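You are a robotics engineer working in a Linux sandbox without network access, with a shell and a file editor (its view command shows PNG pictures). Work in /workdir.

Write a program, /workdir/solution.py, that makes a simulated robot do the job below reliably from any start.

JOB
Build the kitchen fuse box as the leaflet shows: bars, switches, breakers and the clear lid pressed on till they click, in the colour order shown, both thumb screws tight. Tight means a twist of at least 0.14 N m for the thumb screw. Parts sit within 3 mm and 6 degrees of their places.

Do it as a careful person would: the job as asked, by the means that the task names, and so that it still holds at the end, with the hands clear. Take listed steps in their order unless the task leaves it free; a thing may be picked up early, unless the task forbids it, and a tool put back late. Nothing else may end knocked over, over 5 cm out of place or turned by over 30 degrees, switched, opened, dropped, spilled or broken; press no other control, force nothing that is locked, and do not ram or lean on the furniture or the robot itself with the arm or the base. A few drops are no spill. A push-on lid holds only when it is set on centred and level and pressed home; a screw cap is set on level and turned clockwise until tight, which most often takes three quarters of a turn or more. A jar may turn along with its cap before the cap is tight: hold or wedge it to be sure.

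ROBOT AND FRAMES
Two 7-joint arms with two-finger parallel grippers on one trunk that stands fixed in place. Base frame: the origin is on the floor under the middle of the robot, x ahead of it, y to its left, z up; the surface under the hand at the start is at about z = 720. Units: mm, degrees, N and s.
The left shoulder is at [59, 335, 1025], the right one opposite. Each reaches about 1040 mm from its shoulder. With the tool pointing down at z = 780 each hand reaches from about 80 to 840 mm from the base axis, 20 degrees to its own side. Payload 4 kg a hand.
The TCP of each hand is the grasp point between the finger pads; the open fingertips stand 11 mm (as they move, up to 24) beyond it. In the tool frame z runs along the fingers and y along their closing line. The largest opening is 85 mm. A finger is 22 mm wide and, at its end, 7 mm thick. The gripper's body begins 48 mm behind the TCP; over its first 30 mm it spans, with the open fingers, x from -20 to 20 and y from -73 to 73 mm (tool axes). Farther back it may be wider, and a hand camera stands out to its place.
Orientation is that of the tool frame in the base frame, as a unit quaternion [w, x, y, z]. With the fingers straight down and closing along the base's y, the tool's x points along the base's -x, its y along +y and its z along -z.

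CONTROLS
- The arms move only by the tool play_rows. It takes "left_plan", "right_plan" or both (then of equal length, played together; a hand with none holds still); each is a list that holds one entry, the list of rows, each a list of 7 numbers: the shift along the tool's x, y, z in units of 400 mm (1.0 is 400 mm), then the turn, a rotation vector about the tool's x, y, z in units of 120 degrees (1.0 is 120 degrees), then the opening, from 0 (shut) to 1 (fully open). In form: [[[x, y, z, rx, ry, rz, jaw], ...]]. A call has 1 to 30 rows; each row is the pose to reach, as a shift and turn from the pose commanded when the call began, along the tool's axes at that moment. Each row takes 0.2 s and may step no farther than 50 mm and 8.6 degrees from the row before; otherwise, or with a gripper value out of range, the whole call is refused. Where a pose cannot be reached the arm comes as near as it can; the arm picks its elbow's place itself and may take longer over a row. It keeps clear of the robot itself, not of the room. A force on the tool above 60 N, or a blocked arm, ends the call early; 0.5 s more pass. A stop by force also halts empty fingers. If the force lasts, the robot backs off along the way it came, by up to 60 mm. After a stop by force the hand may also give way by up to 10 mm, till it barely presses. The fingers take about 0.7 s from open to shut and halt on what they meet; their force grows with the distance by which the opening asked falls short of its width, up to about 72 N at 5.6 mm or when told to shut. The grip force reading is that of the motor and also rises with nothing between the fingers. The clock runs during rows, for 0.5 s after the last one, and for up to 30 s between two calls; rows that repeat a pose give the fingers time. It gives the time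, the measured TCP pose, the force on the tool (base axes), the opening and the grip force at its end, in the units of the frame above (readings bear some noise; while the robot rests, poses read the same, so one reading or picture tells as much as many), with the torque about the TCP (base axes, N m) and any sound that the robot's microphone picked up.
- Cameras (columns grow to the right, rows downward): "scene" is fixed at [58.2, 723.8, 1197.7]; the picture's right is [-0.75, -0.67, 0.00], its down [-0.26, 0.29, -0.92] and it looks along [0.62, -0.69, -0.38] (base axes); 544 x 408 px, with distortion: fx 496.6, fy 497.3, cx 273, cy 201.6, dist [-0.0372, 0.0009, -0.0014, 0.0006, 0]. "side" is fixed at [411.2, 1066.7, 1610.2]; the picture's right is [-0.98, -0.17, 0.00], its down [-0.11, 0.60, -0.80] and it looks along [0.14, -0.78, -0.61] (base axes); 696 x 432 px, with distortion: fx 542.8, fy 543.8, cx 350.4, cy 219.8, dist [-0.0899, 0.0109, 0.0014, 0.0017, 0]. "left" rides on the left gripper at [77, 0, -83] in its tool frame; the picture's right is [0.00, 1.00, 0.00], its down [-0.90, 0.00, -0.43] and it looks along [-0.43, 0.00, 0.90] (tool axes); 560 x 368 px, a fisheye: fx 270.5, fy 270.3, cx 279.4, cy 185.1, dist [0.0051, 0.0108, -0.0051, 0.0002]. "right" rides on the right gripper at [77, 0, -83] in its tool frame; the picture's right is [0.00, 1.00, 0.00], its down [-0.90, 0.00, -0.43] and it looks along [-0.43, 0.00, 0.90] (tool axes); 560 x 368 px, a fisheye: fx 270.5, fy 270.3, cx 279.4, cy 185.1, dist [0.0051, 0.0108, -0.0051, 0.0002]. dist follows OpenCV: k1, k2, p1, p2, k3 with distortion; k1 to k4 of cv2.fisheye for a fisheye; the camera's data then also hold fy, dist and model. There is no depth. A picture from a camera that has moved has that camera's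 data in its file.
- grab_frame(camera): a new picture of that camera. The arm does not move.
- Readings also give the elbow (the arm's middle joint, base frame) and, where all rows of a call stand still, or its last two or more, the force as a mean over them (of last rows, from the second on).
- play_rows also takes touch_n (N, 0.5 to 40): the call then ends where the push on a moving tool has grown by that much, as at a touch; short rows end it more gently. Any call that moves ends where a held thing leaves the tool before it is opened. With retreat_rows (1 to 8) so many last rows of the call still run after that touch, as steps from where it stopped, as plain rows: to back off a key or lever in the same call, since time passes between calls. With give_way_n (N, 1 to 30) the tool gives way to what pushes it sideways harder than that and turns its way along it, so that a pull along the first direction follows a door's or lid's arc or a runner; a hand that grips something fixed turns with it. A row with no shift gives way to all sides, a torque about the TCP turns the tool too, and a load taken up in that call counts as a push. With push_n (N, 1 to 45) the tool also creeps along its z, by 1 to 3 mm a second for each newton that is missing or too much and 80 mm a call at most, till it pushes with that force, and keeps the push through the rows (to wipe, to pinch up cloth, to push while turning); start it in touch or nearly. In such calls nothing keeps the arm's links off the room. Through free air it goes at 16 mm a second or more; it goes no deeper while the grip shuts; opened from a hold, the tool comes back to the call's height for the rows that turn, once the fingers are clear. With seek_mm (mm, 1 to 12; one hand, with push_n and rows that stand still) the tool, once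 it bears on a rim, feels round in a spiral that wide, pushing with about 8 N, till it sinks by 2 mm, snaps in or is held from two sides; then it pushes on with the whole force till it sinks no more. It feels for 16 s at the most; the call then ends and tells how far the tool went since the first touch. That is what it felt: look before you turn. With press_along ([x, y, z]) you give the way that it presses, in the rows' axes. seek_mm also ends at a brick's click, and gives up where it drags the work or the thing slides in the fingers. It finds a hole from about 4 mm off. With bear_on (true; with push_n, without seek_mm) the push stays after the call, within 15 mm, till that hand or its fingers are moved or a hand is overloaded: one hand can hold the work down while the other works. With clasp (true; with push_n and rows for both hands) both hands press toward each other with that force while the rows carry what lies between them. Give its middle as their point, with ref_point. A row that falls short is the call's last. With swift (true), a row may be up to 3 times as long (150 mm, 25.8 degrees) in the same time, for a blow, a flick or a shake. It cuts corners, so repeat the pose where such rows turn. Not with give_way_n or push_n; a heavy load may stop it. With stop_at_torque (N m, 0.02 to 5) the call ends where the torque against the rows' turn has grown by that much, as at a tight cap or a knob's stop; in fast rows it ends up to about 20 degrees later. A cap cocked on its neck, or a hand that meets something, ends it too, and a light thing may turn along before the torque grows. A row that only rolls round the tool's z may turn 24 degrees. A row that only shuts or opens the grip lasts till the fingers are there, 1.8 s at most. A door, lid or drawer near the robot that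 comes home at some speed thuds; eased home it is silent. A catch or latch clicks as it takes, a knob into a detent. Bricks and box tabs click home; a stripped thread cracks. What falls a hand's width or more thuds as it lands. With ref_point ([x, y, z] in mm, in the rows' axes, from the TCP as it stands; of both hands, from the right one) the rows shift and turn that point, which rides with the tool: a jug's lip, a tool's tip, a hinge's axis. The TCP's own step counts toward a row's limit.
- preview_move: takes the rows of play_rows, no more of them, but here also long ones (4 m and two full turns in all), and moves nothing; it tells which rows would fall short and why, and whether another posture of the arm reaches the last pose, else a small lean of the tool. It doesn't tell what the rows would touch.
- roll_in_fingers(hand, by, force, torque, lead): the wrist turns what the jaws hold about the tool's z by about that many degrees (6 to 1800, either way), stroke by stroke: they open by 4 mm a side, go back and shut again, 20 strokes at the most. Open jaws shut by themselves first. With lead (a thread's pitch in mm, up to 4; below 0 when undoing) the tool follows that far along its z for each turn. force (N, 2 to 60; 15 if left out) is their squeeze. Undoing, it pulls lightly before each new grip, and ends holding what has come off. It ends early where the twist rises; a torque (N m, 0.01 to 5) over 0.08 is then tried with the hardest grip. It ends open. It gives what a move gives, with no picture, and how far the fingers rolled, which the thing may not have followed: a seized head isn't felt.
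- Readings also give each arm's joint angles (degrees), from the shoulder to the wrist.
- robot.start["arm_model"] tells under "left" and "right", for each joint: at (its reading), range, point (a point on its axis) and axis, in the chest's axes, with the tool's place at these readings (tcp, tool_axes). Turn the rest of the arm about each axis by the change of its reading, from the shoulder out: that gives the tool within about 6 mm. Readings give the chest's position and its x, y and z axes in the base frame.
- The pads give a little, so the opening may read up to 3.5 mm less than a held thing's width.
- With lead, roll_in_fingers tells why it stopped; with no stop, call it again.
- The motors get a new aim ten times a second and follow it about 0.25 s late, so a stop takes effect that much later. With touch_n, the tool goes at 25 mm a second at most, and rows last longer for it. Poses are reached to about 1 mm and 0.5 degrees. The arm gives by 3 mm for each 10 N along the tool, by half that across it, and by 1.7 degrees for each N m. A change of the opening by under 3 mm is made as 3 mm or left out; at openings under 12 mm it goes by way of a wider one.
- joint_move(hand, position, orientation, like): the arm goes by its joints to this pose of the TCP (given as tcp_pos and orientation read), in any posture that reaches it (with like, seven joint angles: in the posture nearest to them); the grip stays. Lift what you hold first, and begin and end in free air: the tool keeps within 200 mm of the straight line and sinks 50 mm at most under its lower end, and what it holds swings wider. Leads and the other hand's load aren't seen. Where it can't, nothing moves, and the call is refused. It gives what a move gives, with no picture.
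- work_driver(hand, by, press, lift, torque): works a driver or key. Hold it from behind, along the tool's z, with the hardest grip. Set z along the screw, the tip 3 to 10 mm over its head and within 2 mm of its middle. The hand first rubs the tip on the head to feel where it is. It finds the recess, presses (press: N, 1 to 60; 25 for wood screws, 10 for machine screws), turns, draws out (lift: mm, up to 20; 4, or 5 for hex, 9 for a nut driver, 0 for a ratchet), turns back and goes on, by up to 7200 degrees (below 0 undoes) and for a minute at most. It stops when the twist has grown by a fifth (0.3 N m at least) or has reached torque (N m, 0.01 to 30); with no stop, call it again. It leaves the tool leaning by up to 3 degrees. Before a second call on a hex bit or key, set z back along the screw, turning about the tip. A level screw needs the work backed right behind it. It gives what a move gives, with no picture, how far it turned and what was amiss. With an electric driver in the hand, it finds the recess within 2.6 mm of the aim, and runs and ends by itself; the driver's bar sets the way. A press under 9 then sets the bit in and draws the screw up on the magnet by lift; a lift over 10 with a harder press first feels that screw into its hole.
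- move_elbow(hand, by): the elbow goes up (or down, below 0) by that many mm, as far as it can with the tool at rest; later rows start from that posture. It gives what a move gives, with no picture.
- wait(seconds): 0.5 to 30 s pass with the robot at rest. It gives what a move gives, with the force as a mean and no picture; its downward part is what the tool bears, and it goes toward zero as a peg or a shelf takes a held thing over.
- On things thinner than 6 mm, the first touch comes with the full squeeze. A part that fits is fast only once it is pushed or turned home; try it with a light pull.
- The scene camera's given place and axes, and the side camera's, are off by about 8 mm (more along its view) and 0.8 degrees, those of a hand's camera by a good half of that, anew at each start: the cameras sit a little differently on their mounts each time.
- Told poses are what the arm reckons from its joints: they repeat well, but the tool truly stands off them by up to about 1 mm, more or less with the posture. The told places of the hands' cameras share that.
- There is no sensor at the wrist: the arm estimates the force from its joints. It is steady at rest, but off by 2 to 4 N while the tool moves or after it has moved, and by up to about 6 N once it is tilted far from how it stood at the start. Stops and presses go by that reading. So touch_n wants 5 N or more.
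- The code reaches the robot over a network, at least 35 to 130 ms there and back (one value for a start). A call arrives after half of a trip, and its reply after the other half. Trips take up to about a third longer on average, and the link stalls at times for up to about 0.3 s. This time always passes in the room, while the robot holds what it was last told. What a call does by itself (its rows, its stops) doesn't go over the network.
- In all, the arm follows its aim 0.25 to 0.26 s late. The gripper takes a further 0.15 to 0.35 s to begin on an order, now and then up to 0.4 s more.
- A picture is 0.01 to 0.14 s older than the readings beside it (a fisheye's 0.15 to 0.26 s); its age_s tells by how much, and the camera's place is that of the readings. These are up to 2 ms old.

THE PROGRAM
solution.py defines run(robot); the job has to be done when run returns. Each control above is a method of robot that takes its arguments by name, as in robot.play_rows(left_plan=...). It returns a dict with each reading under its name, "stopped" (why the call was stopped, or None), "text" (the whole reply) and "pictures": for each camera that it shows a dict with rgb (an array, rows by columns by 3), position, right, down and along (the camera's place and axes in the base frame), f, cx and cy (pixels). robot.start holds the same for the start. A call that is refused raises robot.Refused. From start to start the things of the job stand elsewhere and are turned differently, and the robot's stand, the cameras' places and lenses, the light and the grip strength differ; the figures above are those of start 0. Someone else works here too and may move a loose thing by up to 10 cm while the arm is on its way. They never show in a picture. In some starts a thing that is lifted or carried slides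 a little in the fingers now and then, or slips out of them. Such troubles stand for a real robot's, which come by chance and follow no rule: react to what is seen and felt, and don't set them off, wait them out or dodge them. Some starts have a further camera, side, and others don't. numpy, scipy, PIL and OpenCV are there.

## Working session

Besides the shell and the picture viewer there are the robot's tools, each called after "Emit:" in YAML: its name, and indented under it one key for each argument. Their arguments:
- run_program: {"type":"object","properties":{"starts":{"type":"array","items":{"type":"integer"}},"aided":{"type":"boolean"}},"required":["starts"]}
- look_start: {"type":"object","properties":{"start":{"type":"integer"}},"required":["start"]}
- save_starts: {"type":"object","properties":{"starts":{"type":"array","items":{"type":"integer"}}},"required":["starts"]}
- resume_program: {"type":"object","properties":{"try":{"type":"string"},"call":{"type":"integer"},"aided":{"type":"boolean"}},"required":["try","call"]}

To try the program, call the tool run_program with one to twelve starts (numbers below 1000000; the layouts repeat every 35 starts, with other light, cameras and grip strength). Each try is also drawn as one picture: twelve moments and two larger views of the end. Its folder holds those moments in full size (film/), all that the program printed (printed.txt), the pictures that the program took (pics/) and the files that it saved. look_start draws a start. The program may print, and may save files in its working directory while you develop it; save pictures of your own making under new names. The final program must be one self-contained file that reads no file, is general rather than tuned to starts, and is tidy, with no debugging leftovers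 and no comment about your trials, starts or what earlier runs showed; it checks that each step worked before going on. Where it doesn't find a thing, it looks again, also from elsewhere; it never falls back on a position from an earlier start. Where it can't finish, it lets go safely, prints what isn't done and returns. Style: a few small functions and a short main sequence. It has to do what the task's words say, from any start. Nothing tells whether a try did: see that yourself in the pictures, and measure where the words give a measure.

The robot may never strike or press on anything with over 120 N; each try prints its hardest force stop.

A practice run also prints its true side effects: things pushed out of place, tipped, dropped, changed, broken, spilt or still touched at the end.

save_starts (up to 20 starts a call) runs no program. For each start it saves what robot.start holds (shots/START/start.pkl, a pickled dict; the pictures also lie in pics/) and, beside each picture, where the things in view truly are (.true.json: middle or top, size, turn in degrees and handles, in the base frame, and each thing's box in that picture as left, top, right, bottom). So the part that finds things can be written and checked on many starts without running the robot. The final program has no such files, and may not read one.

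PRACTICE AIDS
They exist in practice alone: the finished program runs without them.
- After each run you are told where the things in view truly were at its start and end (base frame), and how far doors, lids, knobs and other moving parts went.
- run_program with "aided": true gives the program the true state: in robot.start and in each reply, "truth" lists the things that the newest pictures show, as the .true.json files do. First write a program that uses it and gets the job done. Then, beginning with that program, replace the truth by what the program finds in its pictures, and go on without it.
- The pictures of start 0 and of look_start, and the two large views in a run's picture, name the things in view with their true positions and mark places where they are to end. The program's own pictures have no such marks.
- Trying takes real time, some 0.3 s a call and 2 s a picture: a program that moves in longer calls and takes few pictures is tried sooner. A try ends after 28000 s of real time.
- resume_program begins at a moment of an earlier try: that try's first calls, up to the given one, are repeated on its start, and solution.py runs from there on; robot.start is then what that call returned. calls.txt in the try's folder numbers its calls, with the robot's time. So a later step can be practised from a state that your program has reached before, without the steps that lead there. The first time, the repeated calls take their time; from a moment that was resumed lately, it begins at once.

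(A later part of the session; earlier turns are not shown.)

```bash
cd /workdir && cat src/a_*.py src/b_*.py src/c_*.py
```

```text
"""Builds the kitchen fuse box from its kit, finding every part with the two hand cameras."""
import collections
import functools
import itertools

import cv2
import numpy as np
from scipy.linalg import block_diag
from scipy.spatial.transform import Rotation

# ---------------------------------------------------------------- poses (4 x 4, mm and degrees)

X, Y, Z = np.eye(3)
SAME, BOTH = np.eye(4), (1, -1)
CORNERS = np.array(list(itertools.product(BOTH, repeat=3)))


def turn(axis, degrees):
    """Pose that turns about an axis through the origin."""
    return twist(np.r_[0, 0, 0, np.asarray(axis, float) * degrees])


def shift(*xyz):
    pose = np.eye(4)
    pose[:3, 3] = np.ravel(xyz)
    return pose


def twist(steps):
    """Poses from shifts and rotation vectors, six numbers each."""
    steps = np.asarray(steps, float)
    poses = np.broadcast_to(np.eye(4), steps.shape[:-1] + (4, 4)).copy()
    poses[..., :3, :3] = Rotation.from_rotvec(steps[..., 3:], degrees=True).as_matrix()
    poses[..., :3, 3] = steps[..., :3]
    return poses


def untwist(pose):
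    return np.concatenate([pose[..., :3, 3], Rotation.from_matrix(pose[..., :3, :3]).as_rotvec(degrees=True)], -1)


def nudge(pose, steps):
    """The pose shifted along, and turned on the spot about, the base axes."""
    moves = twist(steps)
    out = moves @ pose
    out[..., :3, 3] = pose[..., :3, 3] + moves[..., :3, 3]
    return out


def apart(pose, other):
    """The step that nudges the other pose on to this one."""
    step = untwist(pose @ inv(other))
    step[..., :3] = pose[..., :3, 3] - other[..., :3, 3]
    return step


def carry(pose, points):
    return points @ np.swapaxes(pose[..., :3, :3], -1, -2) + pose[..., None, :3, 3]


def unit(vectors):
    return vectors / (norm(vectors)[..., None] + 1e-9)


def norm(vectors):
    return np.sqrt((vectors * vectors).sum(-1))


inv = np.linalg.inv


# ---------------------------------------------------------------- shapes

class Block:
    """A coloured cuboid, or the upright cylinder within it."""

    def __init__(self, colour, x, y, z, round_=False):
        spans = np.array([(-s / 2, s / 2) if np.isscalar(s) else sorted(s) for s in (x, y, z)], float)
        self.colour, self.round = colour, round_
        self.mid, self.half = spans.mean(1), (spans[:, 1] - spans[:, 0]) / 2

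    def holds(self, points):
        reach = np.abs(points - self.mid) / self.half
        return (reach.max(-1) < 1) & ((norm(reach[..., :2]) < 1) | (not self.round))

    def ring(self, count):
        angles = np.arange(count) * 2 * np.pi / count
        return np.c_[np.cos(angles), np.sin(angles), 0 * angles]

    def edges(self, step):
        """Points on the edges, each with the normals of the two faces that meet there."""
        if self.round:
            radius, ring = self.half[0], self.ring(24)
            for out, up in itertools.product(self.ring(max(8, int(6.3 * radius / step))), (Z, -Z)):
                yield self.mid + out * radius + up * self.half, up, out
            for a, b in zip(ring, np.roll(ring, 1, 0)):
                for along in spread(self.half[2], step):
                    yield self.mid + unit(a + b) * radius + along * Z, a, b
            return
        for axis, a, b in ((X, Y, Z), (Y, Z, X), (Z, X, Y)):
            for s, t, along in itertools.product((1, -1), (1, -1), spread(self.half @ axis, step)):
                yield self.mid + (s * a + t * b) * self.half + along * axis, s * a, t * b

    def faces(self, step):
        """Points on the faces, with their normals."""
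        for axis, a, b in ((X, Y, Z), (Y, Z, X), (Z, X, Y))[2 * self.round:]:
            for s, u, v in itertools.product((1, -1), spread(self.half @ a, step), spread(self.half @ b, step)):
                if not self.round or np.hypot(u, v) < self.half[0]:
                    yield self.mid + s * axis * self.half + u * a + v * b, s * axis
        if self.round:
            for out, up in itertools.product(self.ring(max(6, int(6.3 * self.half[0] / step))), spread(self.half[2], step)):
                yield self.mid + out * self.half[0] + up * Z, out


def spread(half, step):
    """Evenly spread places along a stretch; none on one that is very short."""
    count = max(1, round(2 * half / step)) if half > 0.6 else 0
    return ((np.arange(count) + 0.5) / max(count, 1) * 2 - 1) * half


def disc(colour, x, y, radius, z):
    return Block(colour, (x - radius, x + radius), (y - radius, y + radius), z, True)


class Shape:
    """A union of blocks, with points along the edges and over the faces that show."""

    def __init__(self, blocks, step=4.0):
        self.blocks, self.step = blocks, step
        self.mids, self.halves = np.array([b.mid for b in blocks]), np.array([b.half for b in blocks])
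        self.cores = self.halves * [(0.8, 0.8, 1) if b.round else (1, 1, 1) for b in blocks]
        self.low, self.high = (self.mids - self.halves).min(0), (self.mids + self.halves).max(0)
        self.centre = (self.low + self.high) / 2
        self.corners = (self.mids[:, None] + self.halves[:, None] * CORNERS).reshape(-1, 3)
        if not step:
            return
        edges, faces = [], []
        for index, block in enumerate(blocks):
            at, a, b = np.array(list(block.edges(step))).transpose(1, 0, 2)
            over_a, over_b, beyond = (self.colour_at(at + 0.05 * d, block) for d in (a - b, b - a, a + b))
            thin = (block.half[2] < 0.6) & (a[:, 2] + b[:, 2] < 0)
            shows = (over_a != block.colour) & (over_b != block.colour) & ((over_a == '') | (over_b == '')) & ~thin
            edges.append(np.c_[at, a, b, np.full(len(at), index)][shows])
            at, out = np.array(list(block.faces(step * 1.3))).transpose(1, 0, 2)
            faces.append(np.c_[at, out, np.full(len(at), index)][self.colour_at(at + 0.05 * out, block) == ''])
        edges, faces = np.vstack(edges), np.vstack(faces)
        self.edge, self.edge_a, self.edge_b, self.edge_block = edges[:, :3], edges[:, 3:6], edges[:, 6:9], edges[:, 9].astype(int)
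        self.edge_along = unit(np.cross(self.edge_a, self.edge_b))
        self.edge_group = 3 * self.edge_block + np.abs(self.edge_along).argmax(1)
        self.face, self.face_out, self.face_block = faces[:, :3], faces[:, 3:6], faces[:, 6].astype(int)
        colours = np.array([b.colour for b in blocks])
        self.edge_colour, self.face_colour = colours[self.edge_block], colours[self.face_block]
        self.pieces = {c: Shape([b for b in blocks if b.colour == c], 0) for c in dict.fromkeys(colours)}

    def colour_at(self, points, skip):
        colours = np.full(len(points), '', object)
        for block in self.blocks:
            if block is not skip:
                colours[block.holds(points)] = block.colour
        return colours

    def hides(self, pose, eye, points):
        """Which of the points the shape hides from the eye."""
        origin = (eye - pose[:3, 3]) @ pose[:3, :3]
        slopes = 1 / ((points - eye) @ pose[:3, :3] + 1e-9)
        hidden = crosses(slopes, self.centre[None] - origin, (self.high - self.low)[None] / 2)
        if hidden.any():
            thick = self.cores.min(1) > 0.3
            hidden[hidden] = crosses(slopes[hidden], self.mids[thick] - origin, self.cores[thick] - 0.15)
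        return hidden


def crosses(slopes, mids, halves):
    """Which sight lines from the origin pass through any of the cuboids."""
    enter, leave = 0.0, 0.998
    for slope, mid, half in zip(slopes.T[..., None], mids.T, halves.T):
        enter, leave = np.maximum(enter, mid * slope - half * np.abs(slope)), np.minimum(leave, mid * slope + half * np.abs(slope))
    return (enter < leave).any(-1)


# ---------------------------------------------------------------- the kit
# Every shape has its origin under its middle and lies as it does in the finished box:
# x towards the back wall, y along the rail, z up.

PITCH, SLOT_PITCH, POST = 18.6, 55, np.array([64, 105])
MAT_THICKNESS = 12


def frame(colour, x, y, inner, wall, z):
    """Four walls round an opening."""
    long, wide = inner[0] / 2, inner[1] / 2
    return ([Block(colour, (x + s * long, x + s * (long + wall)), (y - wide - wall, y + wide + wall), z) for s in BOTH]
            + [Block(colour, (x - long, x + long), (y + s * wide, y + s * (wide + wall)), z) for s in BOTH])


def base_shape():
    cuts = np.sort(np.r_[-125, 125, [k * SLOT_PITCH + s * 13.3 for k in (-1, 0, 1) for s in BOTH]])
    blocks = [Block('white', 170, 250, (0, 3)), Block('white', (-85, -82), 250, (3, 40)), Block('white', (82, 85), 250, (3, 14)),
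              *(Block('white', (82, 85), span, (14, 40)) for span in cuts.reshape(4, 2)), Block('steel', 35, 11 * PITCH, (3, 10.5)),
              *frame('blue', 56, 42, (15, 57), 2.8, (3, 9.8)), *frame('green', 56, -42, (15, 57), 2.8, (3, 9.8))]
    for s in BOTH:
        end = 1.5 * PITCH + s * 80.6
        blocks += [Block('white', 164, (s * 122, s * 125), (3, 40)), Block('grey', 39.6, (s * 102.3, s * 108.2), (3, 29.8)),
                   disc('white', *s * POST, 6.6, (3, 41)), disc('brass', *s * POST, 6.6, (41, 55.8)),
                   Block('orange', (-62.3, -43.7), (end, end + s * 2.7), (3, 12))]
        for t in BOTH:
            blocks += [Block('white', (t * 75, t * 81), (s * 115, s * 121), (3, 52)),
                       Block('orange', (t * 6.6 - 53, t * 9.3 - 53), (end - s * 5.6, end), (3, 12))]
    return Shape(blocks, 5)


@functools.cache
def module_shape(colour, ways):
    """A switch or breaker; the grey one is the blank."""
    body, width = 'grey' if colour == 'grey' else 'white', 18 * ways - 0.2
    blocks = [Block(body, 82, width, (4.6, 49)), Block(body, 45, width, (49, 67)),
              *(Block(body, (s * 18, s * 41), width, (0, 4.6)) for s in BOTH)]
    if colour != 'grey':
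        blocks += [Block(colour, (-15.8, -8.4), width - 5.4, (67, 76.5)), Block(colour, (2, 21.2), width - 2.6, (67, 67.1)),
                   *(disc('mark', s * 32, 18 * k - 9 * (ways - 1), 3.4, (49, 49.1)) for s in BOTH for k in range(ways))]
    return Shape(blocks)


def bar_shape(colour):
    return Shape([Block(colour, 14, 56, (0, 20)), Block('metal', 10, 51.6, (20, 27))], 3)


def cover_shape():
    return Shape([*(Block('white', (s * 23.5, s * 85), 250, (16, 18.8)) for s in BOTH),
                  *(Block('white', 47, (s * 102.8, s * 125), (16, 18.8)) for s in BOTH), *frame('white', 0, 0, (164, 244), 3, (0, 16)),
                  Block('grey', (40.5, 52.5), 109, (18.8, 33)), Block('yellow', (-70, -56), (-20, 80), (18.8, 18.9)),
                  *(disc('mark', *s * POST, 2.5, (18.8, 18.9)) for s in BOTH)], 7)


def mat_shape():
    """The mat with its jig and holders, in the frame of the box."""
    blocks = [Block('mat', (-185, 100), 828, (-MAT_THICKNESS, 0))]
    for s in BOTH:
        blocks += [Block('wood', (s * 86, s * 95), 176, (0, 8)), Block('wood', 118, (s * 126, s * 135), (0, 8)),
                   *frame('wood', -154, s * 30 - 115, (6, 6), 8, (0, 12))]
    return Shape(blocks + [wall for y in (-28, 36, 100) for wall in frame('wood', -167, y, (11, 34), 4.2, (0, 6))], 0)


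@functools.cache
def hand_shape(opening):
    """The gripper's pads, links and body in the tool frame."""
    gap, tip = opening / 2, fingertip(opening)
    swing = np.radians(46 * (1 - opening / 85))
    inner = (13.2, -77.5), (gap + 6.7, tip - 44.5)
    outer = (30.6 + 31.5 * np.cos(swing), -86 + 31.5 * np.sin(swing)), (gap + 24.7, tip - 51)
    blocks = [Block('dark', 22, (s * gap, s * (gap + 7)), (tip - 37.5, tip)) for s in BOTH]
    blocks += [Block('dark', 22, (s * (gap + 7), s * (gap + 12)), (tip - 38, tip - 16)) for s in BOTH]
    for s in BOTH:
        blocks.append(Block('dark', 28, (s * (gap + 2), s * (gap + 31)), (tip - 56, tip - 38)))
        for link, width in ((inner, 39), (outer, 28)):
            blocks += [Block('dark', width, (s * (y - 7), s * (y + 7)), (z - 7, z + 7)) for y, z in np.linspace(*link, 6)]
    return Shape(blocks + [Block('dark', 62, 86, (-95, -66))], 0)


def fingertip(opening):
    """How far the fingertips stand beyond the TCP."""
    return np.sqrt(57.5 ** 2 - (opening / 2 - 5.7) ** 2) - 33


MAT = mat_shape()
LEAFLET = Shape([Block('white', (0, 2), 424, (0, 300))], 14)
SURROUNDINGS = Shape([Block('', 900, (s * 700, s * 999), 500) for s in BOTH], 0)
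BASE = base_shape()
COVER = cover_shape()
LID = Shape([Block('clear', 53, 212, (0, 28))], 6)
SCREW = Shape([disc('dark', 0, 0, 9.9, (17, 30)), disc('steel', 0, 0, 5, (14.5, 17)), disc('steel', 0, 0, 2.5, (0, 14.5))], 2.5)
GROMMET = Shape([*(Block('dark', (s * 2, s * 5), 31.8, (0, 28.8)) for s in BOTH), Block('dark', 4, 25.6, (3, 28.8))], 3)
BUSBAR = Shape([Block('orange', 12, 160, (0, 21.6)),
                *(Block('orange', (6, 26), (y - 2.5, y + 2.5), (0, 1.4)) for y in (np.arange(8) - 3.5) * PITCH)], 5)


# ---------------------------------------------------------------- pictures and model fits

FREE, LEVEL = (10, 10, 10, 10, 10, 10), (10, 10, 10, 0.05, 0.05, 10)
WOBBLE, STEADY = np.repeat([0.4, 0.1], 3), np.repeat([0.02, 0.005], 3)
TONES = np.array([[1, 0, 1 / 3], [-1, -1, 1 / 3], [0, 1, 1 / 3]])
CAMERA = shift(77, 0, -83) @ turn(Y, -25.5) @ turn(Z, 90)


class Mount:
    """The correction from a hand camera's told place to its true one, and the colour that it shows for white."""

    def __init__(self):
        self.error, self.white = SAME, np.array([142, 136, 127])


class View:
    """One picture of a hand camera."""

    def __init__(self, picture, mount, opening):
        self.rgb, self.mount, self.opening = picture['rgb'].astype(np.float32), mount, opening
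        self.focal, self.centre = np.array([picture['f'], picture['fy']]), np.array([picture['cx'], picture['cy']])
        self.dist, self.told = np.array(picture['dist']), camera_pose(picture)
        self.tool = self.told @ inv(CAMERA)

    @property
    def pose(self):
        return self.told @ self.mount.error

    @property
    def hand(self):
        return hand_shape(round(self.opening)), self.tool

    def project(self, points):
        pose = self.pose
        local = (points - pose[:3, 3]) @ pose[:3, :3]
        off_axis = np.hypot(local[..., 0], local[..., 1]) + 1e-6
        angle = np.arctan2(off_axis, local[..., 2])
        scale = angle * np.polyval([*self.dist[::-1], 1], angle * angle) / off_axis
        return local[..., :2] * scale[..., None] * self.focal + self.centre

    def tones(self, points):
        """Red against green, blue against green and lightness, as logarithms, where the points fall."""
        return np.log((sample(self.rgb, self.project(points)) + 4) / (self.mount.white + 4)) @ TONES

    def inside(self, pixels, margin=3):
        size = np.array(self.rgb.shape[1::-1])
        return (pixels > margin).all(-1) & (pixels < size - margin).all(-1) & (norm(pixels - self.centre) < 285 - margin)


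def camera_pose(picture):
    pose = shift(picture['position'])
    pose[:3, :3] = Rotation.from_matrix(np.array([picture[k] for k in ('right', 'down', 'along')]).T).as_matrix()
    return pose


def sample(image, pixels):
    """Values of an image between its pixels."""
    flat = np.zeros((pixels.size // 2000 + 1, 1000, 2), np.float32)
    flat.ravel()[:pixels.size] = pixels.ravel()
    values = cv2.remap(image, flat, None, cv2.INTER_LINEAR, borderMode=cv2.BORDER_REPLICATE)
    return values.reshape((-1,) + image.shape[2:])[:pixels.size // 2].reshape(pixels.shape[:-1] + image.shape[2:])


def unhidden(view, points, keep, things):
    """Those of the kept points that are in the picture and behind none of the things."""
    keep = np.flatnonzero(keep)
    keep = keep[view.inside(view.project(points[keep]))]
    for shape, pose in [*things, view.hand]:
        keep = keep[~shape.hides(pose, view.pose[:3, 3], points[keep])]
    return keep


def seen_edges(view, shape, pose, others):
    """Indices of the shape's edge points that the view shows."""
    points = carry(pose, shape.edge)
    sight = unit((view.pose[:3, 3] - points) @ pose[:3, :3])
    a, b = (sight * shape.edge_a).sum(1), (sight * shape.edge_b).sum(1)
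    smooth = (shape.edge_a * shape.edge_b).sum(1) > 0.5
    return unhidden(view, points, np.where(smooth, a * b < 0, np.maximum(a, b) > 0), [(shape, pose), *others])


def trace(view, points, along, reach):
    """For points on model edges: pixels across to the picture's edge, its strength, and pixels per mm of shift."""
    pixels = view.project(points)
    slopes = np.stack([view.project(points + 0.1 * axis) - pixels for axis in (X, Y, Z)], -1) * 10
    tangent = unit((slopes @ along[..., None])[..., 0])
    normal = tangent[:, ::-1] * (1, -1)
    offsets = np.arange(-np.ceil(1.6 * reach) - 1.5, np.ceil(1.6 * reach) + 1.6, 0.5)
    line = pixels[:, None] + offsets[:, None] * normal[:, None]
    profile = sum(sample(view.rgb, line + k * tangent[:, None]) for k in (-1.5, 0, 1.5)) / 3
    contrast = norm(profile[:, 2:] - profile[:, :-2]) / np.sqrt(profile[:, 1:-1].mean(-1) / 120 + 0.1)
    offsets, before, here, after = offsets[2:-2], contrast[:, :-2], contrast[:, 1:-1], contrast[:, 2:]
    merit = np.sqrt(here) * ((here >= before) & (here >= after)) * np.exp(-0.5 * (offsets / reach) ** 2)
    if reach < 1.5:
        across, lengthwise = (d @ pixels.T - (d * pixels).sum(1)[:, None] for d in (normal, tangent))
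        rival = (np.abs(lengthwise) < 4) & (np.abs(tangent @ tangent.T) > 0.9) & (np.abs(across) > 0.7)
        for side in BOTH:
            merit *= side * offsets <= np.where(rival & (side * across > 0), side * across / 2, 99).min(1)[:, None]
    best = np.arange(len(points)), merit.argmax(1)
    fine = (before - after)[best] / (2 * (before + after - 2 * here)[best] - 1e-6)
    strength = here[best] * (merit[best] > 0)
    return offsets[best[1]] + 0.5 * fine.clip(-1, 1), strength ** 2 / (strength ** 2 + 100), (normal[:, None] @ slopes)[:, 0]


def edge_marks(view, shape, poses, others=()):
    """For poses near the first: how sharply the picture shows the shape's edges, its outline above all, as a logarithm."""
    seen = seen_edges(view, shape, poses[0], others)
    points, sight = carry(poses, shape.edge[seen]), carry(inv(poses[0]), view.pose[None, :3, 3]) - shape.edge[seen]
    pixels = view.project(points)
    across = unit(view.project(points + shape.edge_along[seen] @ poses[0, :3, :3].T) - pixels)[..., ::-1] * (0.8, -0.8)
    one, other = sample(view.rgb, pixels + across), sample(view.rgb, pixels - across)
    contrast = norm(one - other) / np.sqrt((one + other).mean(-1) / 240 + 0.1)
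    inner = (sight * shape.edge_a[seen]).sum(1) * (sight * shape.edge_b[seen]).sum(1) > 0
    groups = 2 * shape.edge_group[seen] + inner
    groups = np.unique(groups)[:, None] == groups
    sizes, floors = groups.sum(1), np.where(groups @ inner, 0.6, 0.1)
    return np.log(contrast / (contrast + 15) @ groups.T / sizes + floors) @ np.sqrt(sizes) / np.sqrt(sizes).sum().clip(1)


def leverage(slopes, points, pivot):
    """Pixels that each point moves for a small twist in the pivot's frame."""
    return np.c_[slopes @ pivot[:3, :3], np.radians(np.cross(points - pivot[:3, 3], slopes)) @ pivot[:3, :3]]


def twisted(pose, pivot, step):
    return pivot @ twist(step) @ inv(pivot) @ pose


def strict_mean(shares, weights):
    """A mean that counts a share near zero heavily."""
    return float(np.exp(np.average(np.log(np.maximum(shares, 0) + 0.08), weights=weights + 1e-9)) - 0.08)


def fit(shape, guess, views, others=(), slack=FREE, pivot=None, reaches=(3, 2, 1.2, 0.8), wobble=WOBBLE, remount=0.0):
    """Lays the shape's edges on those in the pictures; returns its pose and the share of its edges that were met.

    slack is the guess's uncertainty in the pivot's frame and wobble that of each camera place.
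    With remount, the error that all pictures of one camera share is put into its mount.
    """
    pivot, count = guess if pivot is None else pivot, len(views)
    same = np.array([[a.mount is b.mount for a in views] for b in views], float)
    doubt = np.kron(same, np.diag(remount * np.repeat([25, 0.25], 3))) + np.kron(np.eye(count), np.diag(wobble ** 2))
    prior = block_diag(np.diag(1 / np.square(slack)), inv(doubt))
    steps, seen = np.zeros((count + 1, 6)), [None] * count
    for stage, reach in enumerate(reaches):
        pose, rows, gaps, strengths, groups = twisted(guess, pivot, steps[0]), [], [], [], []
        for k, view in enumerate(views):
            place = twisted(pose, view.pose, -steps[k + 1])
            if stage % 2 == 0:
                seen[k] = seen_edges(view, shape, place, others)
            if len(seen[k]) > 3:
                points = carry(place, shape.edge[seen[k]])
                gap, strength, slopes = trace(view, points, shape.edge_along[seen[k]] @ place[:3, :3].T, reach)
                row = np.zeros((len(points), count + 1, 6))
                row[:, 0], row[:, k + 1] = leverage(slopes, points, pivot), -leverage(slopes, points, view.pose)
                rows.append(row.reshape(len(points), -1)), gaps.append(gap), strengths.append(strength)
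                groups.append(shape.edge_group[seen[k]])
        if not rows:
            return guess, 0.0
        rows, gaps, strengths = np.vstack(rows), np.concatenate(gaps), np.concatenate(strengths)
        step = np.zeros(steps.size)
        for _ in range(4):
            weighted = rows.T * strengths / (1 + (2 * (gaps - rows @ step) / reach) ** 2) / reach
            step = np.linalg.solve(weighted @ rows + prior, weighted @ gaps - prior @ steps.ravel())
        steps += step.reshape(-1, 6)
    for mount in {view.mount for view in views} if remount else ():
        mount.error = mount.error @ twist(steps[1:][[view.mount is mount for view in views]].mean(0))
    groups, met = np.concatenate(groups), strengths * np.exp(-((gaps - rows @ step) / 0.8) ** 2)
    sizes = np.bincount(groups)
    return twisted(guess, pivot, steps[0]), strict_mean(np.bincount(groups, met) / sizes.clip(1), np.sqrt(sizes))
```

```bash
cd /workdir && cat src/d_*.py src/e_*.py src/f_*.py
```

```text
# ---------------------------------------------------------------- arm kinematics

UPPER_ARM, FOREARM, HAND = 420.8, 314.6, 309.5
LONGEST_SPAN = 731
SWIVELS = np.radians([0, 20, -20, 40, -40, 60, -60])[:, None]


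def ball_angles(r):
    """The turns about z, y and z again that make up these rotations."""
    return np.stack([np.arctan2(r[..., 1, 2], r[..., 0, 2]), np.arccos(r[..., 2, 2].clip(-1, 1)), np.arctan2(r[..., 2, 1], -r[..., 2, 0])], -1)


class Kinematics:
    """Shoulder, elbow and wrist as ball, hinge and ball: close enough to choose a posture."""

    def __init__(self, start, side):
        model = start['arm_model'][side]
        chest = shift(start['chest position'])
        chest[:3, :3] = np.array(start['chest axes']).T
        points = carry(chest, np.array(model['point']))
        self.shoulder = np.r_[points[0, :2], points[1, 2]]
        self.signs = np.array([-1, 1, 1, 1, 1, 1, 1] if side == 'left' else [1, 1, -1, 1, -1, 1, -1])
        self.limits = np.array(model['range']).T
        self.heading, self.flange = chest[:3, :3], np.eye(3)
        self.flange = self.orientation(np.array(model['at'])).T @ self.heading @ np.array(model['tool_axes']).T

    def orientation(self, joints):
        angles = joints * self.signs
        upper, bend, wrist = (Rotation.from_euler('ZYZ', part, degrees=True).as_matrix()
                              for part in (angles[..., :3], angles[..., 3:4] * Y, angles[..., 4:]))
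        return self.heading @ upper @ bend @ wrist @ self.flange

    def line(self, tools):
        """From the shoulder to the wrist."""
        return tools[..., :3, 3] - HAND * tools[..., :3, 2] - self.shoulder

    def within_reach(self, tools):
        """The poses, drawn in towards the shoulder where they are too far out."""
        line, tools = self.line(tools), tools.copy()
        tools[..., :3, 3] -= unit(line) * np.maximum(norm(line) - LONGEST_SPAN, 0)[..., None]
        return tools

    def postures(self, tools):
        """Joint angles for tool poses, with the elbow in several places, and how awkward each set is."""
        line = self.line(tools)[..., None, :]
        span, out = norm(line).clip(0, LONGEST_SPAN)[..., None], unit(line)
        level = unit(np.cross(Z, out))
        hinge = np.cos(SWIVELS) * level + np.sin(SWIVELS) * np.cross(out, level)
        along = (span ** 2 + UPPER_ARM ** 2 - FOREARM ** 2) / (2 * span)
        elbow = along * out + np.sqrt((UPPER_ARM ** 2 - along ** 2).clip(0)) * np.cross(out, hinge)
        upper, fore = (np.stack([np.cross(hinge, link), hinge, link], -1) for link in (unit(elbow), unit(span * out - elbow)))
        bend = np.arccos((upper[..., 2] * fore[..., 2]).sum(-1, keepdims=True))
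        wrist = np.swapaxes(fore, -1, -2) @ tools[..., None, :3, :3] @ self.flange.T
        joints = np.degrees(np.concatenate([ball_angles(self.heading.T @ upper), bend, ball_angles(wrist)], -1)) * self.signs
        spare = np.delete(np.minimum(joints - self.limits[0], self.limits[1] - joints), 3, -1).min(-1)
        cramped = (1 - spare / 35).clip(0) ** 2 + (1 - np.abs(joints[..., 5]) / 35).clip(0) ** 2
        return joints, 1.5 * SWIVELS.T[0] ** 2 + 6 * cramped + 100 * (spare < 5)


# ---------------------------------------------------------------- one arm

FULL_OPENING = 85
DOWN = turn(X, 180)


class Trouble(Exception):
    """A step did not go as planned."""


class Arm:
    """An arm with its gripper and its camera; load is the part in its fingers and held that part's pose in the tool frame."""

    def __init__(self, robot, side):
        self.robot, self.side, self.kinematics = robot, side, Kinematics(robot.start, side)
        self.parking = shift(self.kinematics.shoulder * (1, 1.35, 1) + 360 * X) @ turn(Y, -10) @ DOWN
        self.bias, self.mount, self.load, self.held, self.grip = np.zeros(3), Mount(), None, SAME, 0
        self.note(robot.start)
        self.jaw = min(self.width, FULL_OPENING)
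        self.view(robot.start)

    def note(self, reply):
        """Takes in the readings of a reply."""
        position, quaternion, self.joints, self.width = (
            np.array(reply[f'{self.side}_{name}']) for name in ('tcp_pos', 'orientation', 'joint angles', 'grip_width'))
        self.pose = shift(position - self.bias)
        self.pose[:3, :3] = Rotation.from_quat(np.roll(quaternion, -1)).as_matrix()
        self.text, self.stopped = reply['text'], reply.get('stopped') or ''
        if self.load:
            self.load.clicked |= 'snap' in self.text or 'click' in self.text
            if self.width < self.grip / 2:
                self.unload().lose('has slipped out of the fingers')

    def unload(self):
        """Takes the load to be no longer held, and to be where the fingers left it."""
        part, self.load = self.load, None
        part.place(self.pose @ self.held)
        return part

    def move(self, *goals, jaw=None, step=40, still=0, **options):
        """Goes straight from goal to goal, then rests for so many rows; tells whether it got there unhindered."""
        self.jaw = self.jaw if jaw is None else min(jaw, FULL_OPENING)
        path = [self.pose]
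        for goal in goals:
            way = apart(goal, path[-1])
            count = int(max(norm(way[:3]) / step, norm(way[3:]) / 8)) + 1
            path += list(nudge(path[-1], way * np.arange(1, count + 1)[:, None] / count))
        path = np.array(path[1:] + path[-1:] * still)
        while len(path):
            rows = untwist(inv(self.pose) @ path[:30]) / np.repeat([400, 120], 3)
            rows = np.c_[rows, np.full(len(rows), self.jaw / FULL_OPENING)]
            self.note(self.robot.play_rows(**{f'{self.side}_plan': [rows.tolist()]}, **options))
            if 'left the tool' in self.stopped:
                path = path[norm(apart(path[:30], self.pose)).argmin():]
            elif self.stopped or 'out of reach' in self.text:
                return False
            else:
                path = path[30:]
        return True

    def posture(self, goal, *later):
        """Joint angles for a pose, with the elbow where it also suits the later poses."""
        joints, awkward = self.kinematics.postures(np.array([goal, *later]))
        wraps = np.abs(np.diff(joints, axis=0)).max((0, 2), initial=0) > 180
        return joints[0, (awkward.max(0) + 50 * wraps + np.abs(joints[0] - self.joints).max(1) / 100).argmin()]

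    def swing(self, goal, posture):
        """Goes by the joints through free air."""
        quaternion = np.roll(Rotation.from_matrix(goal[:3, :3]).as_quat(), 1)
        self.note(self.robot.joint_move(hand=self.side, position=(goal[:3, 3] + self.bias).tolist(),
                                        orientation=quaternion.tolist(), like=posture.tolist()))

    def column(self, tool, *heights, along_pads=False):
        """Poses from one height over a tool pose to another, drawn in where they would be out of reach."""
        way = unit(Z - along_pads * tool[2, 1] * tool[:3, 1])
        count = int(abs(heights[1] - heights[0]) / 39) + 2
        return self.kinematics.within_reach(np.array([shift(way * height) @ tool for height in np.linspace(*heights, count)]))

    def view(self, reply):
        """The reply's picture; its camera place shows by how much the position readings are off."""
        view = View(reply['pictures'][self.side], self.mount, float(self.width))
        self.bias = self.bias + self.pose[:3, 3] - view.tool[:3, 3]
        self.pose[:3, 3] = view.tool[:3, 3]
        return view

    def look(self):
        return self.view(self.robot.grab_frame(camera=self.side))


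# ---------------------------------------------------------------- the bench and what is on it

TABLE, TABLE_EDGE = 720, 460
MAT_TOP = TABLE + MAT_THICKNESS
AREA_LOW, AREA_SIZE = np.array([400, -800]), (700, 1600)
BENCH_LOW, BENCH_HIGH = np.array([450, -750]), np.array([1050, 650])


class Thing:
    """Something on the bench.

    twins counts the turns about its z after which it is the same; ups are the sides that it may have on top, odd_ups unlikely ones.
    """

    def __init__(self, name, shape, pose=None, twins=1, ups=(Z,), odd_ups=()):
        self.name, self.shape, self.ups, self.odd_ups = name, shape, ups, odd_ups
        self.twins, self.pose = np.array([turn(Z, k * 360 / twins) for k in range(twins)]), None
        if pose is not None:
            self.place(pose)

    def place(self, pose):
        self.pose, self.relief = pose, relief(self.shape, pose)

    @property
    def middle(self):
        return middle_of(self.shape, self.pose)[:3, 3]

    def resting(self, up):
        """Its pose with that side on top, lying on the origin."""
        axis = np.cross(up, Z)
        pose = turn(unit(axis) if axis.any() else X, np.degrees(np.arccos(up[2]))) @ shift(-self.shape.centre)
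        return shift(0, 0, -carry(pose, self.shape.corners)[:, 2].min()) @ pose


def middle_of(shape, pose):
    return pose @ shift(shape.centre)


def relief(shape, pose):
    """The cells of the height map that a shape covers, and its height over each."""
    corners = carry(pose, shape.corners)[:, :2] - AREA_LOW
    low, high = (np.clip(c, 0, AREA_SIZE).astype(int) for c in (corners.min(0), corners.max(0) + 2))
    tops, slopes = np.zeros(high - low, np.float32), 1 / (pose[2, :3] + 1e-9)
    for block, own in zip(shape.blocks, corners.reshape(-1, 8, 2)):
        first, last = (np.clip(c, low, high).astype(int) for c in (own.min(0), own.max(0) + 2))
        cells = np.stack(np.mgrid[first[0]:last[0], first[1]:last[1]], -1) + AREA_LOW
        local = (cells - pose[:2, 3]) @ pose[:2, :3] - pose[2, 3] * pose[2, :3] - block.mid
        reach = (block.half + 0.3) * np.abs(slopes)
        enter, leave = (-local * slopes - reach).max(-1), (-local * slopes + reach).min(-1)
        met = enter < leave
        if block.round and abs(pose[2, 2]) > 0.99:
            met &= norm(local[..., :2] + leave[..., None] * pose[2, :2]) < block.half[0]
        patch = tops[tuple(map(slice, first - low, last - low))]
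        np.maximum(patch, leave * met, out=patch)
    return tuple(map(slice, low, high)), tops


def height_map(things, margin=0):
    """How high the things stand over each square millimetre, widened by a margin."""
    heights = np.full(AREA_SIZE, TABLE, np.float32)
    for cells, tops in (thing.relief for thing in things):
        np.maximum(heights[cells], tops, out=heights[cells])
    return cv2.dilate(heights, cv2.getStructuringElement(cv2.MORPH_ELLIPSE, (2 * margin + 1,) * 2))


def height_at(heights, points):
    cells = np.clip(points[..., :2] - AREA_LOW + 0.5, 0, np.array(AREA_SIZE) - 1).astype(int)
    return heights[cells[..., 0], cells[..., 1]]


def solids(things):
    return [(thing.shape, thing.pose) for thing in things]


# ---------------------------------------------------------------- finding things by colour and outline

HUES = {'red': (-4, 0.3), 'cloth': (-46, 0.42), 'orange': (-50, 0.4), 'brass': (-72, 0.38), 'yellow': (-84, 0.38),
        'green': (-141, 0.3), 'blue': (122, 0.18), 'purple': (61, 0.2)}
SHADES = {'white': (-0.65, 9), 'grey': (-0.95, 0.7), 'steel': (-1.2, 9), 'dark': (-9, -0.25)}
CELL, LEVELS = 3, 12 * np.arange(8)
LATTICE = np.array(list(itertools.product((-1, 0, 1), repeat=3)))
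SEARCH_STEPS = np.r_[np.zeros((1, 6)), np.eye(6), -np.eye(6)]


def likeness(colour, tones):
    """How like the colour the tones are, from -1 to 1."""
    red, blue, light = np.moveaxis(tones, -1, 0)
    depth = np.hypot(red, blue)
    if colour == 'clear':
        return np.clip(blue * 12 + 1.6, -1, 1)
    if colour == 'metal':
        pale = (depth < 0.3) & (red > -0.05) & (light > -0.25)
        return np.maximum(likeness('brass', tones), pale * 1.7 - 1)
    if colour in HUES:
        hue, least = HUES[colour]
        off = (np.degrees(np.arctan2(blue, red)) - hue + 180) % 360 - 180
        return 2 / (1 + (off / 18) ** 4) / (1 + (least / (depth + 1e-3)) ** 6) - 1
    low, high = SHADES[colour]
    neutral = 1 / (1 + (depth / (0.105 + 0.08 * np.maximum(-0.7 - light, 0))) ** 6)
    return 2 * neutral * np.clip(np.minimum(light - low, high - light) * 4 + 0.5, 0, 1) - 1


def probes(shape, pose, eye):
    """For each colour: points that should show it, with weights above zero, and points beside them that should not."""
    eye, groups = carry(inv(pose), eye[None])[0], []
    facing = (unit(eye - shape.face) * shape.face_out).sum(1) * ~shape.hides(SAME, eye, shape.face)
    outward = unit(shape.edge_a + shape.edge_b) * shape.step
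    edge_seen = ~shape.hides(SAME, eye, shape.edge)
    for colour, piece in shape.pieces.items():
        inside = np.flatnonzero((shape.face_colour == colour) & (facing > 0.25))
        beside = np.flatnonzero((shape.edge_colour == colour) & edge_seen)
        beside = beside[~piece.hides(SAME, eye, 2 * shape.edge[beside] + 0.8 * outward[beside] - eye)]
        if colour != 'mark' and len(inside) and len(beside):
            share = facing[inside].sum() ** 0.3
            inside, beside = inside[::len(inside) // 50 + 1], beside[::len(beside) // 50 + 1]
            weights = np.r_[facing[inside] / facing[inside].sum(), np.full(len(beside), -1 / len(beside))]
            groups.append((colour, np.r_[shape.face[inside], (shape.edge + outward)[beside]], weights * share))
    total = sum(np.abs(weights).sum() for _, _, weights in groups)
    return [(colour, points, weights / total) for colour, points, weights in groups]


def silhouettes(view, others):
    """A mask of the pixels that show the other things or the hand."""
    mask = np.zeros(view.rgb.shape[:2], np.uint8)
    for shape, pose in [*others, view.hand]:
        for block in shape.blocks:
            outline = view.project(carry(pose, block.mid + block.half * LATTICE))
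            cv2.fillConvexPoly(mask, cv2.convexHull(outline.round().astype(np.int32)), 1)
    return cv2.dilate(mask, np.ones((3, 3)))


class Scan:
    """The bench from above: at several heights, what the pictures most nearly overhead show that is not yet known."""

    def __init__(self, views, known, low, high):
        points = np.stack(np.meshgrid(LEVELS, *map(np.arange, low, high, (CELL, CELL)), indexing='ij'), -1)[..., [1, 2, 0]].astype(np.float32)
        self.heights = height_map(known)
        points[..., 2] += np.minimum(height_at(self.heights, points), MAT_TOP)
        self.floor, flat = points[0], points.reshape(-1, 3)
        steep = np.array([unit(view.pose[:3, 3].astype(np.float32) - flat)[:, 2] for view in views])
        for view, own in zip(views, steep):
            near = np.flatnonzero(own > 0.7)
            pixels = view.project(flat[near])
            own[near] += view.inside(pixels) & (sample(silhouettes(view, solids(known[1:])), pixels) == 0)
        tones = np.full((3, *flat.shape), np.nan, np.float32)
        for rank, chosen in enumerate(np.argsort(-steep, 0)[:3]):
            for index, view in enumerate(views):
                seen = (chosen == index) & (steep[index] > 1)
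                tones[rank, seen] = view.tones(flat[seen])
        self.tones, self.layers = tones.reshape(3, *points.shape), {}

    def layer(self, colour, depth):
        """How well so many pictures agree on this colour at each spot and height."""
        if (colour, depth) not in self.layers:
            like = likeness(colour, self.tones[:depth])
            mean = np.nansum(like, 0) / np.isfinite(like).sum(0).clip(1)
            self.layers[colour, depth] = np.nan_to_num((mean + np.fmin.reduce(like)) / 2, nan=-1).astype(np.float32)
        return self.layers[colour, depth]

    def spots(self, shape, rest, depth, count):
        """The places and headings at which the top view of a resting shape fits best."""
        pad, size = int(norm(shape.high - shape.low) / CELL), self.floor.shape[:2]
        groups = [(np.pad(self.layer(colour, depth), ((0,), (pad,), (pad,)), 'edge'), points, weights)
                  for colour, points, weights in probes(shape, rest, 900 * Z)]
        best, best_yaw = np.full(size, -1.0), np.zeros(size)
        for yaw in range(0, 360, 12):
            score = np.zeros(size, np.float32)
            for layer, points, weights in groups:
                cells = np.round((carry(turn(Z, yaw) @ rest, points) - Z) / (CELL, CELL, 12)).astype(int) + (pad, pad, 0)
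                for (i, j, k), weight in zip(cells, weights):
                    cv2.scaleAdd(layer[min(max(k, 0), len(LEVELS) - 1), i:i + size[0], j:j + size[1]], weight, score, score)
            best_yaw[score > best], best = yaw, np.maximum(best, score)
        peaks = sorted(map(tuple, np.argwhere((best == cv2.dilate(best, np.ones((9, 9)))) & (best > 0.12))), key=lambda cell: -best[cell])
        spots = (shift(self.floor[cell]) @ turn(Z, best_yaw[cell]) for cell in peaks)
        return list(itertools.islice((spot for spot in spots if rests_on(self.heights, shape, spot @ rest, 0.45)), count))

    def guesses(self, thing, ups, count, mix):
        """Likely poses of a thing; with mix, each spot is tried with every side on top."""
        rests, found = [thing.resting(up) for up in ups], []
        for rest, depth in itertools.product(rests, (1, 3)):
            for spot, other in itertools.product(self.spots(thing.shape, rest, depth, count), rests if mix else [rest]):
                if all(np.abs(apart(spot @ other, pose) / (5, 5, 5, 15, 15, 15)).max() > 1 for pose in found):
                    found.append(spot @ other)
        return found


def colour_tests(shape, pose, views, others):
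    """The probes that each picture shows of a shape near this pose; those beside it must not fall on the others."""
    tests = []
    for view in views:
        eye = view.pose[:3, 3]
        for colour, points, weights in probes(shape, pose, eye):
            seen = unhidden(view, eye + (carry(pose, points) - eye) * np.where(weights < 0, 1.6, 1)[:, None], weights != 0, others)
            tests.append((view, colour, points[seen], weights[seen]))
    return tests


def colour_scores(tests, poses):
    """For each test, how well the colours in its picture fit the poses."""
    return np.array([likeness(colour, view.tones(carry(poses, points))) @ weights for view, colour, points, weights in tests])


def colour_mark(tests, pose):
    """From 0 to 1: how well each of the colours fits."""
    if not tests:
        return 0.0
    colours = np.unique([colour for _, colour, *_ in tests], return_inverse=True)[1]
    totals = np.bincount(colours, [np.abs(weights).sum() for *_, weights in tests])
    return strict_mean(np.bincount(colours, colour_scores(tests, pose)) / (totals + 0.05), totals)


def settle(shape, pose, views, others, sizes, freedom=np.ones(6)):
    """Shifts and turns a guess about its middle until the colours fit no better."""
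    scale = freedom * np.repeat([1, 100 / norm(shape.high - shape.low)], 3)
    for size in sizes:
        tests = colour_tests(shape, pose, views, others)
        for _ in range(8 if tests else 0):
            middle = middle_of(shape, pose)
            gains = colour_scores(tests, nudge(middle, SEARCH_STEPS * scale * size) @ shift(-shape.centre)).sum(0)
            steps = np.r_[SEARCH_STEPS[[0, gains.argmax()]], [unit(np.maximum(gains - gains[0], 0) @ SEARCH_STEPS) * k for k in (0.7, 1.4)]]
            poses = nudge(middle, steps * scale * size) @ shift(-shape.centre)
            best = colour_scores(tests, poses).sum(0).argmax()
            pose = poses[best]
            if best == 0:
                break
    return pose


def nearest_views(views, point, count=5):
    """The pictures that show a spot from closest by."""
    clear = [view for view in views if len(unhidden(view, point[None], [True], []))]
    return sorted(clear, key=lambda view: norm(view.pose[:3, 3] - point) / unit(view.pose[:3, 3] - point)[2])[:count]


def neighbours(shape, pose, others):
    """Those of the others that stand close enough to hide part of a shape."""
    middle, size = middle_of(shape, pose)[None, :3, 3], norm(shape.high - shape.low) / 2
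    return [(other, place) for other, place in others
            if norm((np.abs(carry(inv(place), middle)[0] - other.centre) - (other.high - other.low) / 2).clip(0)) < size + 50]


def refine(shape, guess, views, others):
    """The pose near a guess that fits colours and edges best, and a mark from 0 to 1 for that fit."""
    views, others = nearest_views(views, middle_of(shape, guess)[:3, 3]), neighbours(shape, guess, others)
    pose = settle(shape, guess, views, others, (5, 2.5))
    if colour_mark(colour_tests(shape, pose, views, others), pose) < 0.12:
        return pose, 0.0
    pose, support = fit(shape, pose, views, others, pivot=middle_of(shape, pose), reaches=(3, 2, 1.5, 1.2, 0.8))
    return pose, abs(support * colour_mark(colour_tests(shape, pose, views, others), pose)) ** 0.5


def rests_on(heights, shape, pose, sunk=0.2):
    """Whether a shape at this pose lies on the bench, and neither floats nor sticks in something else."""
    points = carry(pose, shape.face)
    below = height_at(heights, points)
    return (np.mean(points[:, 2] < below - 5) < sunk and np.mean(points[:, 2] < np.minimum(below, MAT_TOP) - 7) < sunk / 4
            and (points[:, 2] - below).min() < 8 and points[:, 0].mean() > TABLE_EDGE + 11)


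def reversed_pose(shape, pose):
    """The pose turned half round about the vertical through its middle."""
    return nudge(middle_of(shape, pose), 180 * np.eye(6)[5]) @ shift(-shape.centre)


def standing(shape, pose, mark):
    """The rank of a fit: shapes of several colours prove more than plain ones, and things seldom lean or stand on their heads."""
    lean = np.degrees(np.arccos(np.abs(pose[2, :3]).max().clip(0, 1)))
    return mark + 0.06 * len(shape.pieces) - 0.004 * np.clip(lean - 8, 0, 30) - 0.08 * (pose[2, 2] < -0.7)


def find(things, views, known, low=BENCH_LOW, high=BENCH_HIGH):
    """Places those of the things that the pictures show, the best fits first."""
    known = list(known)
    for stage, least in enumerate((0.53, 0.42, 0.33)):
        missing, fits = [thing for thing in things if thing.pose is None], []
        scan = missing and Scan(views, known, low, high)
        for shape, thing in {thing.shape: thing for thing in missing}.items():
            count = 1 + stage + sum(other.shape is shape for other in missing)
            for guess in scan.guesses(thing, thing.ups + thing.odd_ups * (stage == 2), count, stage > 0):
                pose, mark = refine(shape, guess, views, solids(known[1:]))
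                fits.append((shape, pose, mark))
                if mark > 0.3 and (len(thing.twins) == 1 or pose[2, 2] < 0.8):
                    fits.append((shape, *refine(shape, reversed_pose(shape, pose), views, solids(known[1:]))))
        for shape, pose, mark in sorted(fits, key=lambda found: -standing(*found)):
            thing = next((thing for thing in missing if thing.shape is shape and thing.pose is None), None)
            if thing and mark > least and rests_on(height_map(known), shape, pose):
                thing.place(pose)
                thing.mark = mark
                known.append(thing)


def find_leaflet(views, box, others):
    """The pose of the leaflet, which leans back on its stand behind the box."""
    grid = np.array([(x, y, -MAT_THICKNESS, 0, 0, yaw) for x in range(110, 260, 15) for y in range(-200, 201, 20) for yaw in range(-25, 26, 5)])
    poses = box @ twist(grid) @ turn(Y, 30)
    pose, views = poses[len(poses) // 2], nearest_views(views, carry(box, 200 * X[None])[0])
    for _ in range(2):
        pose = poses[colour_scores(colour_tests(LEAFLET, pose, views, others), poses).sum(0).argmax()]
    return fit(LEAFLET, settle(LEAFLET, pose, views, others, (8, 4, 2), np.array([1, 1, 0, 0, 0, 1])), views, others, slack=(5, 5, 1, 0.3, 1, 3))


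def find_heaps(scan):
    """Cuboids round the heaps of cloth."""
    mask = cv2.morphologyEx(np.uint8(scan.layer('cloth', 3)[0] > -0.05), cv2.MORPH_OPEN, np.ones((5, 5)))
    for j, i, wide, long, area in cv2.connectedComponentsWithStats(mask)[2][1:]:
        if area * CELL ** 2 > 8000:
            blocks = [Block('', long * CELL - 2 * inset, wide * CELL - 2 * inset, (0, top)) for inset, top in ((0, 70), (25, 125))]
            yield Thing('cloth', Shape(blocks, 0), shift(*scan.floor[i + long // 2, j + wide // 2, :2], TABLE))
```

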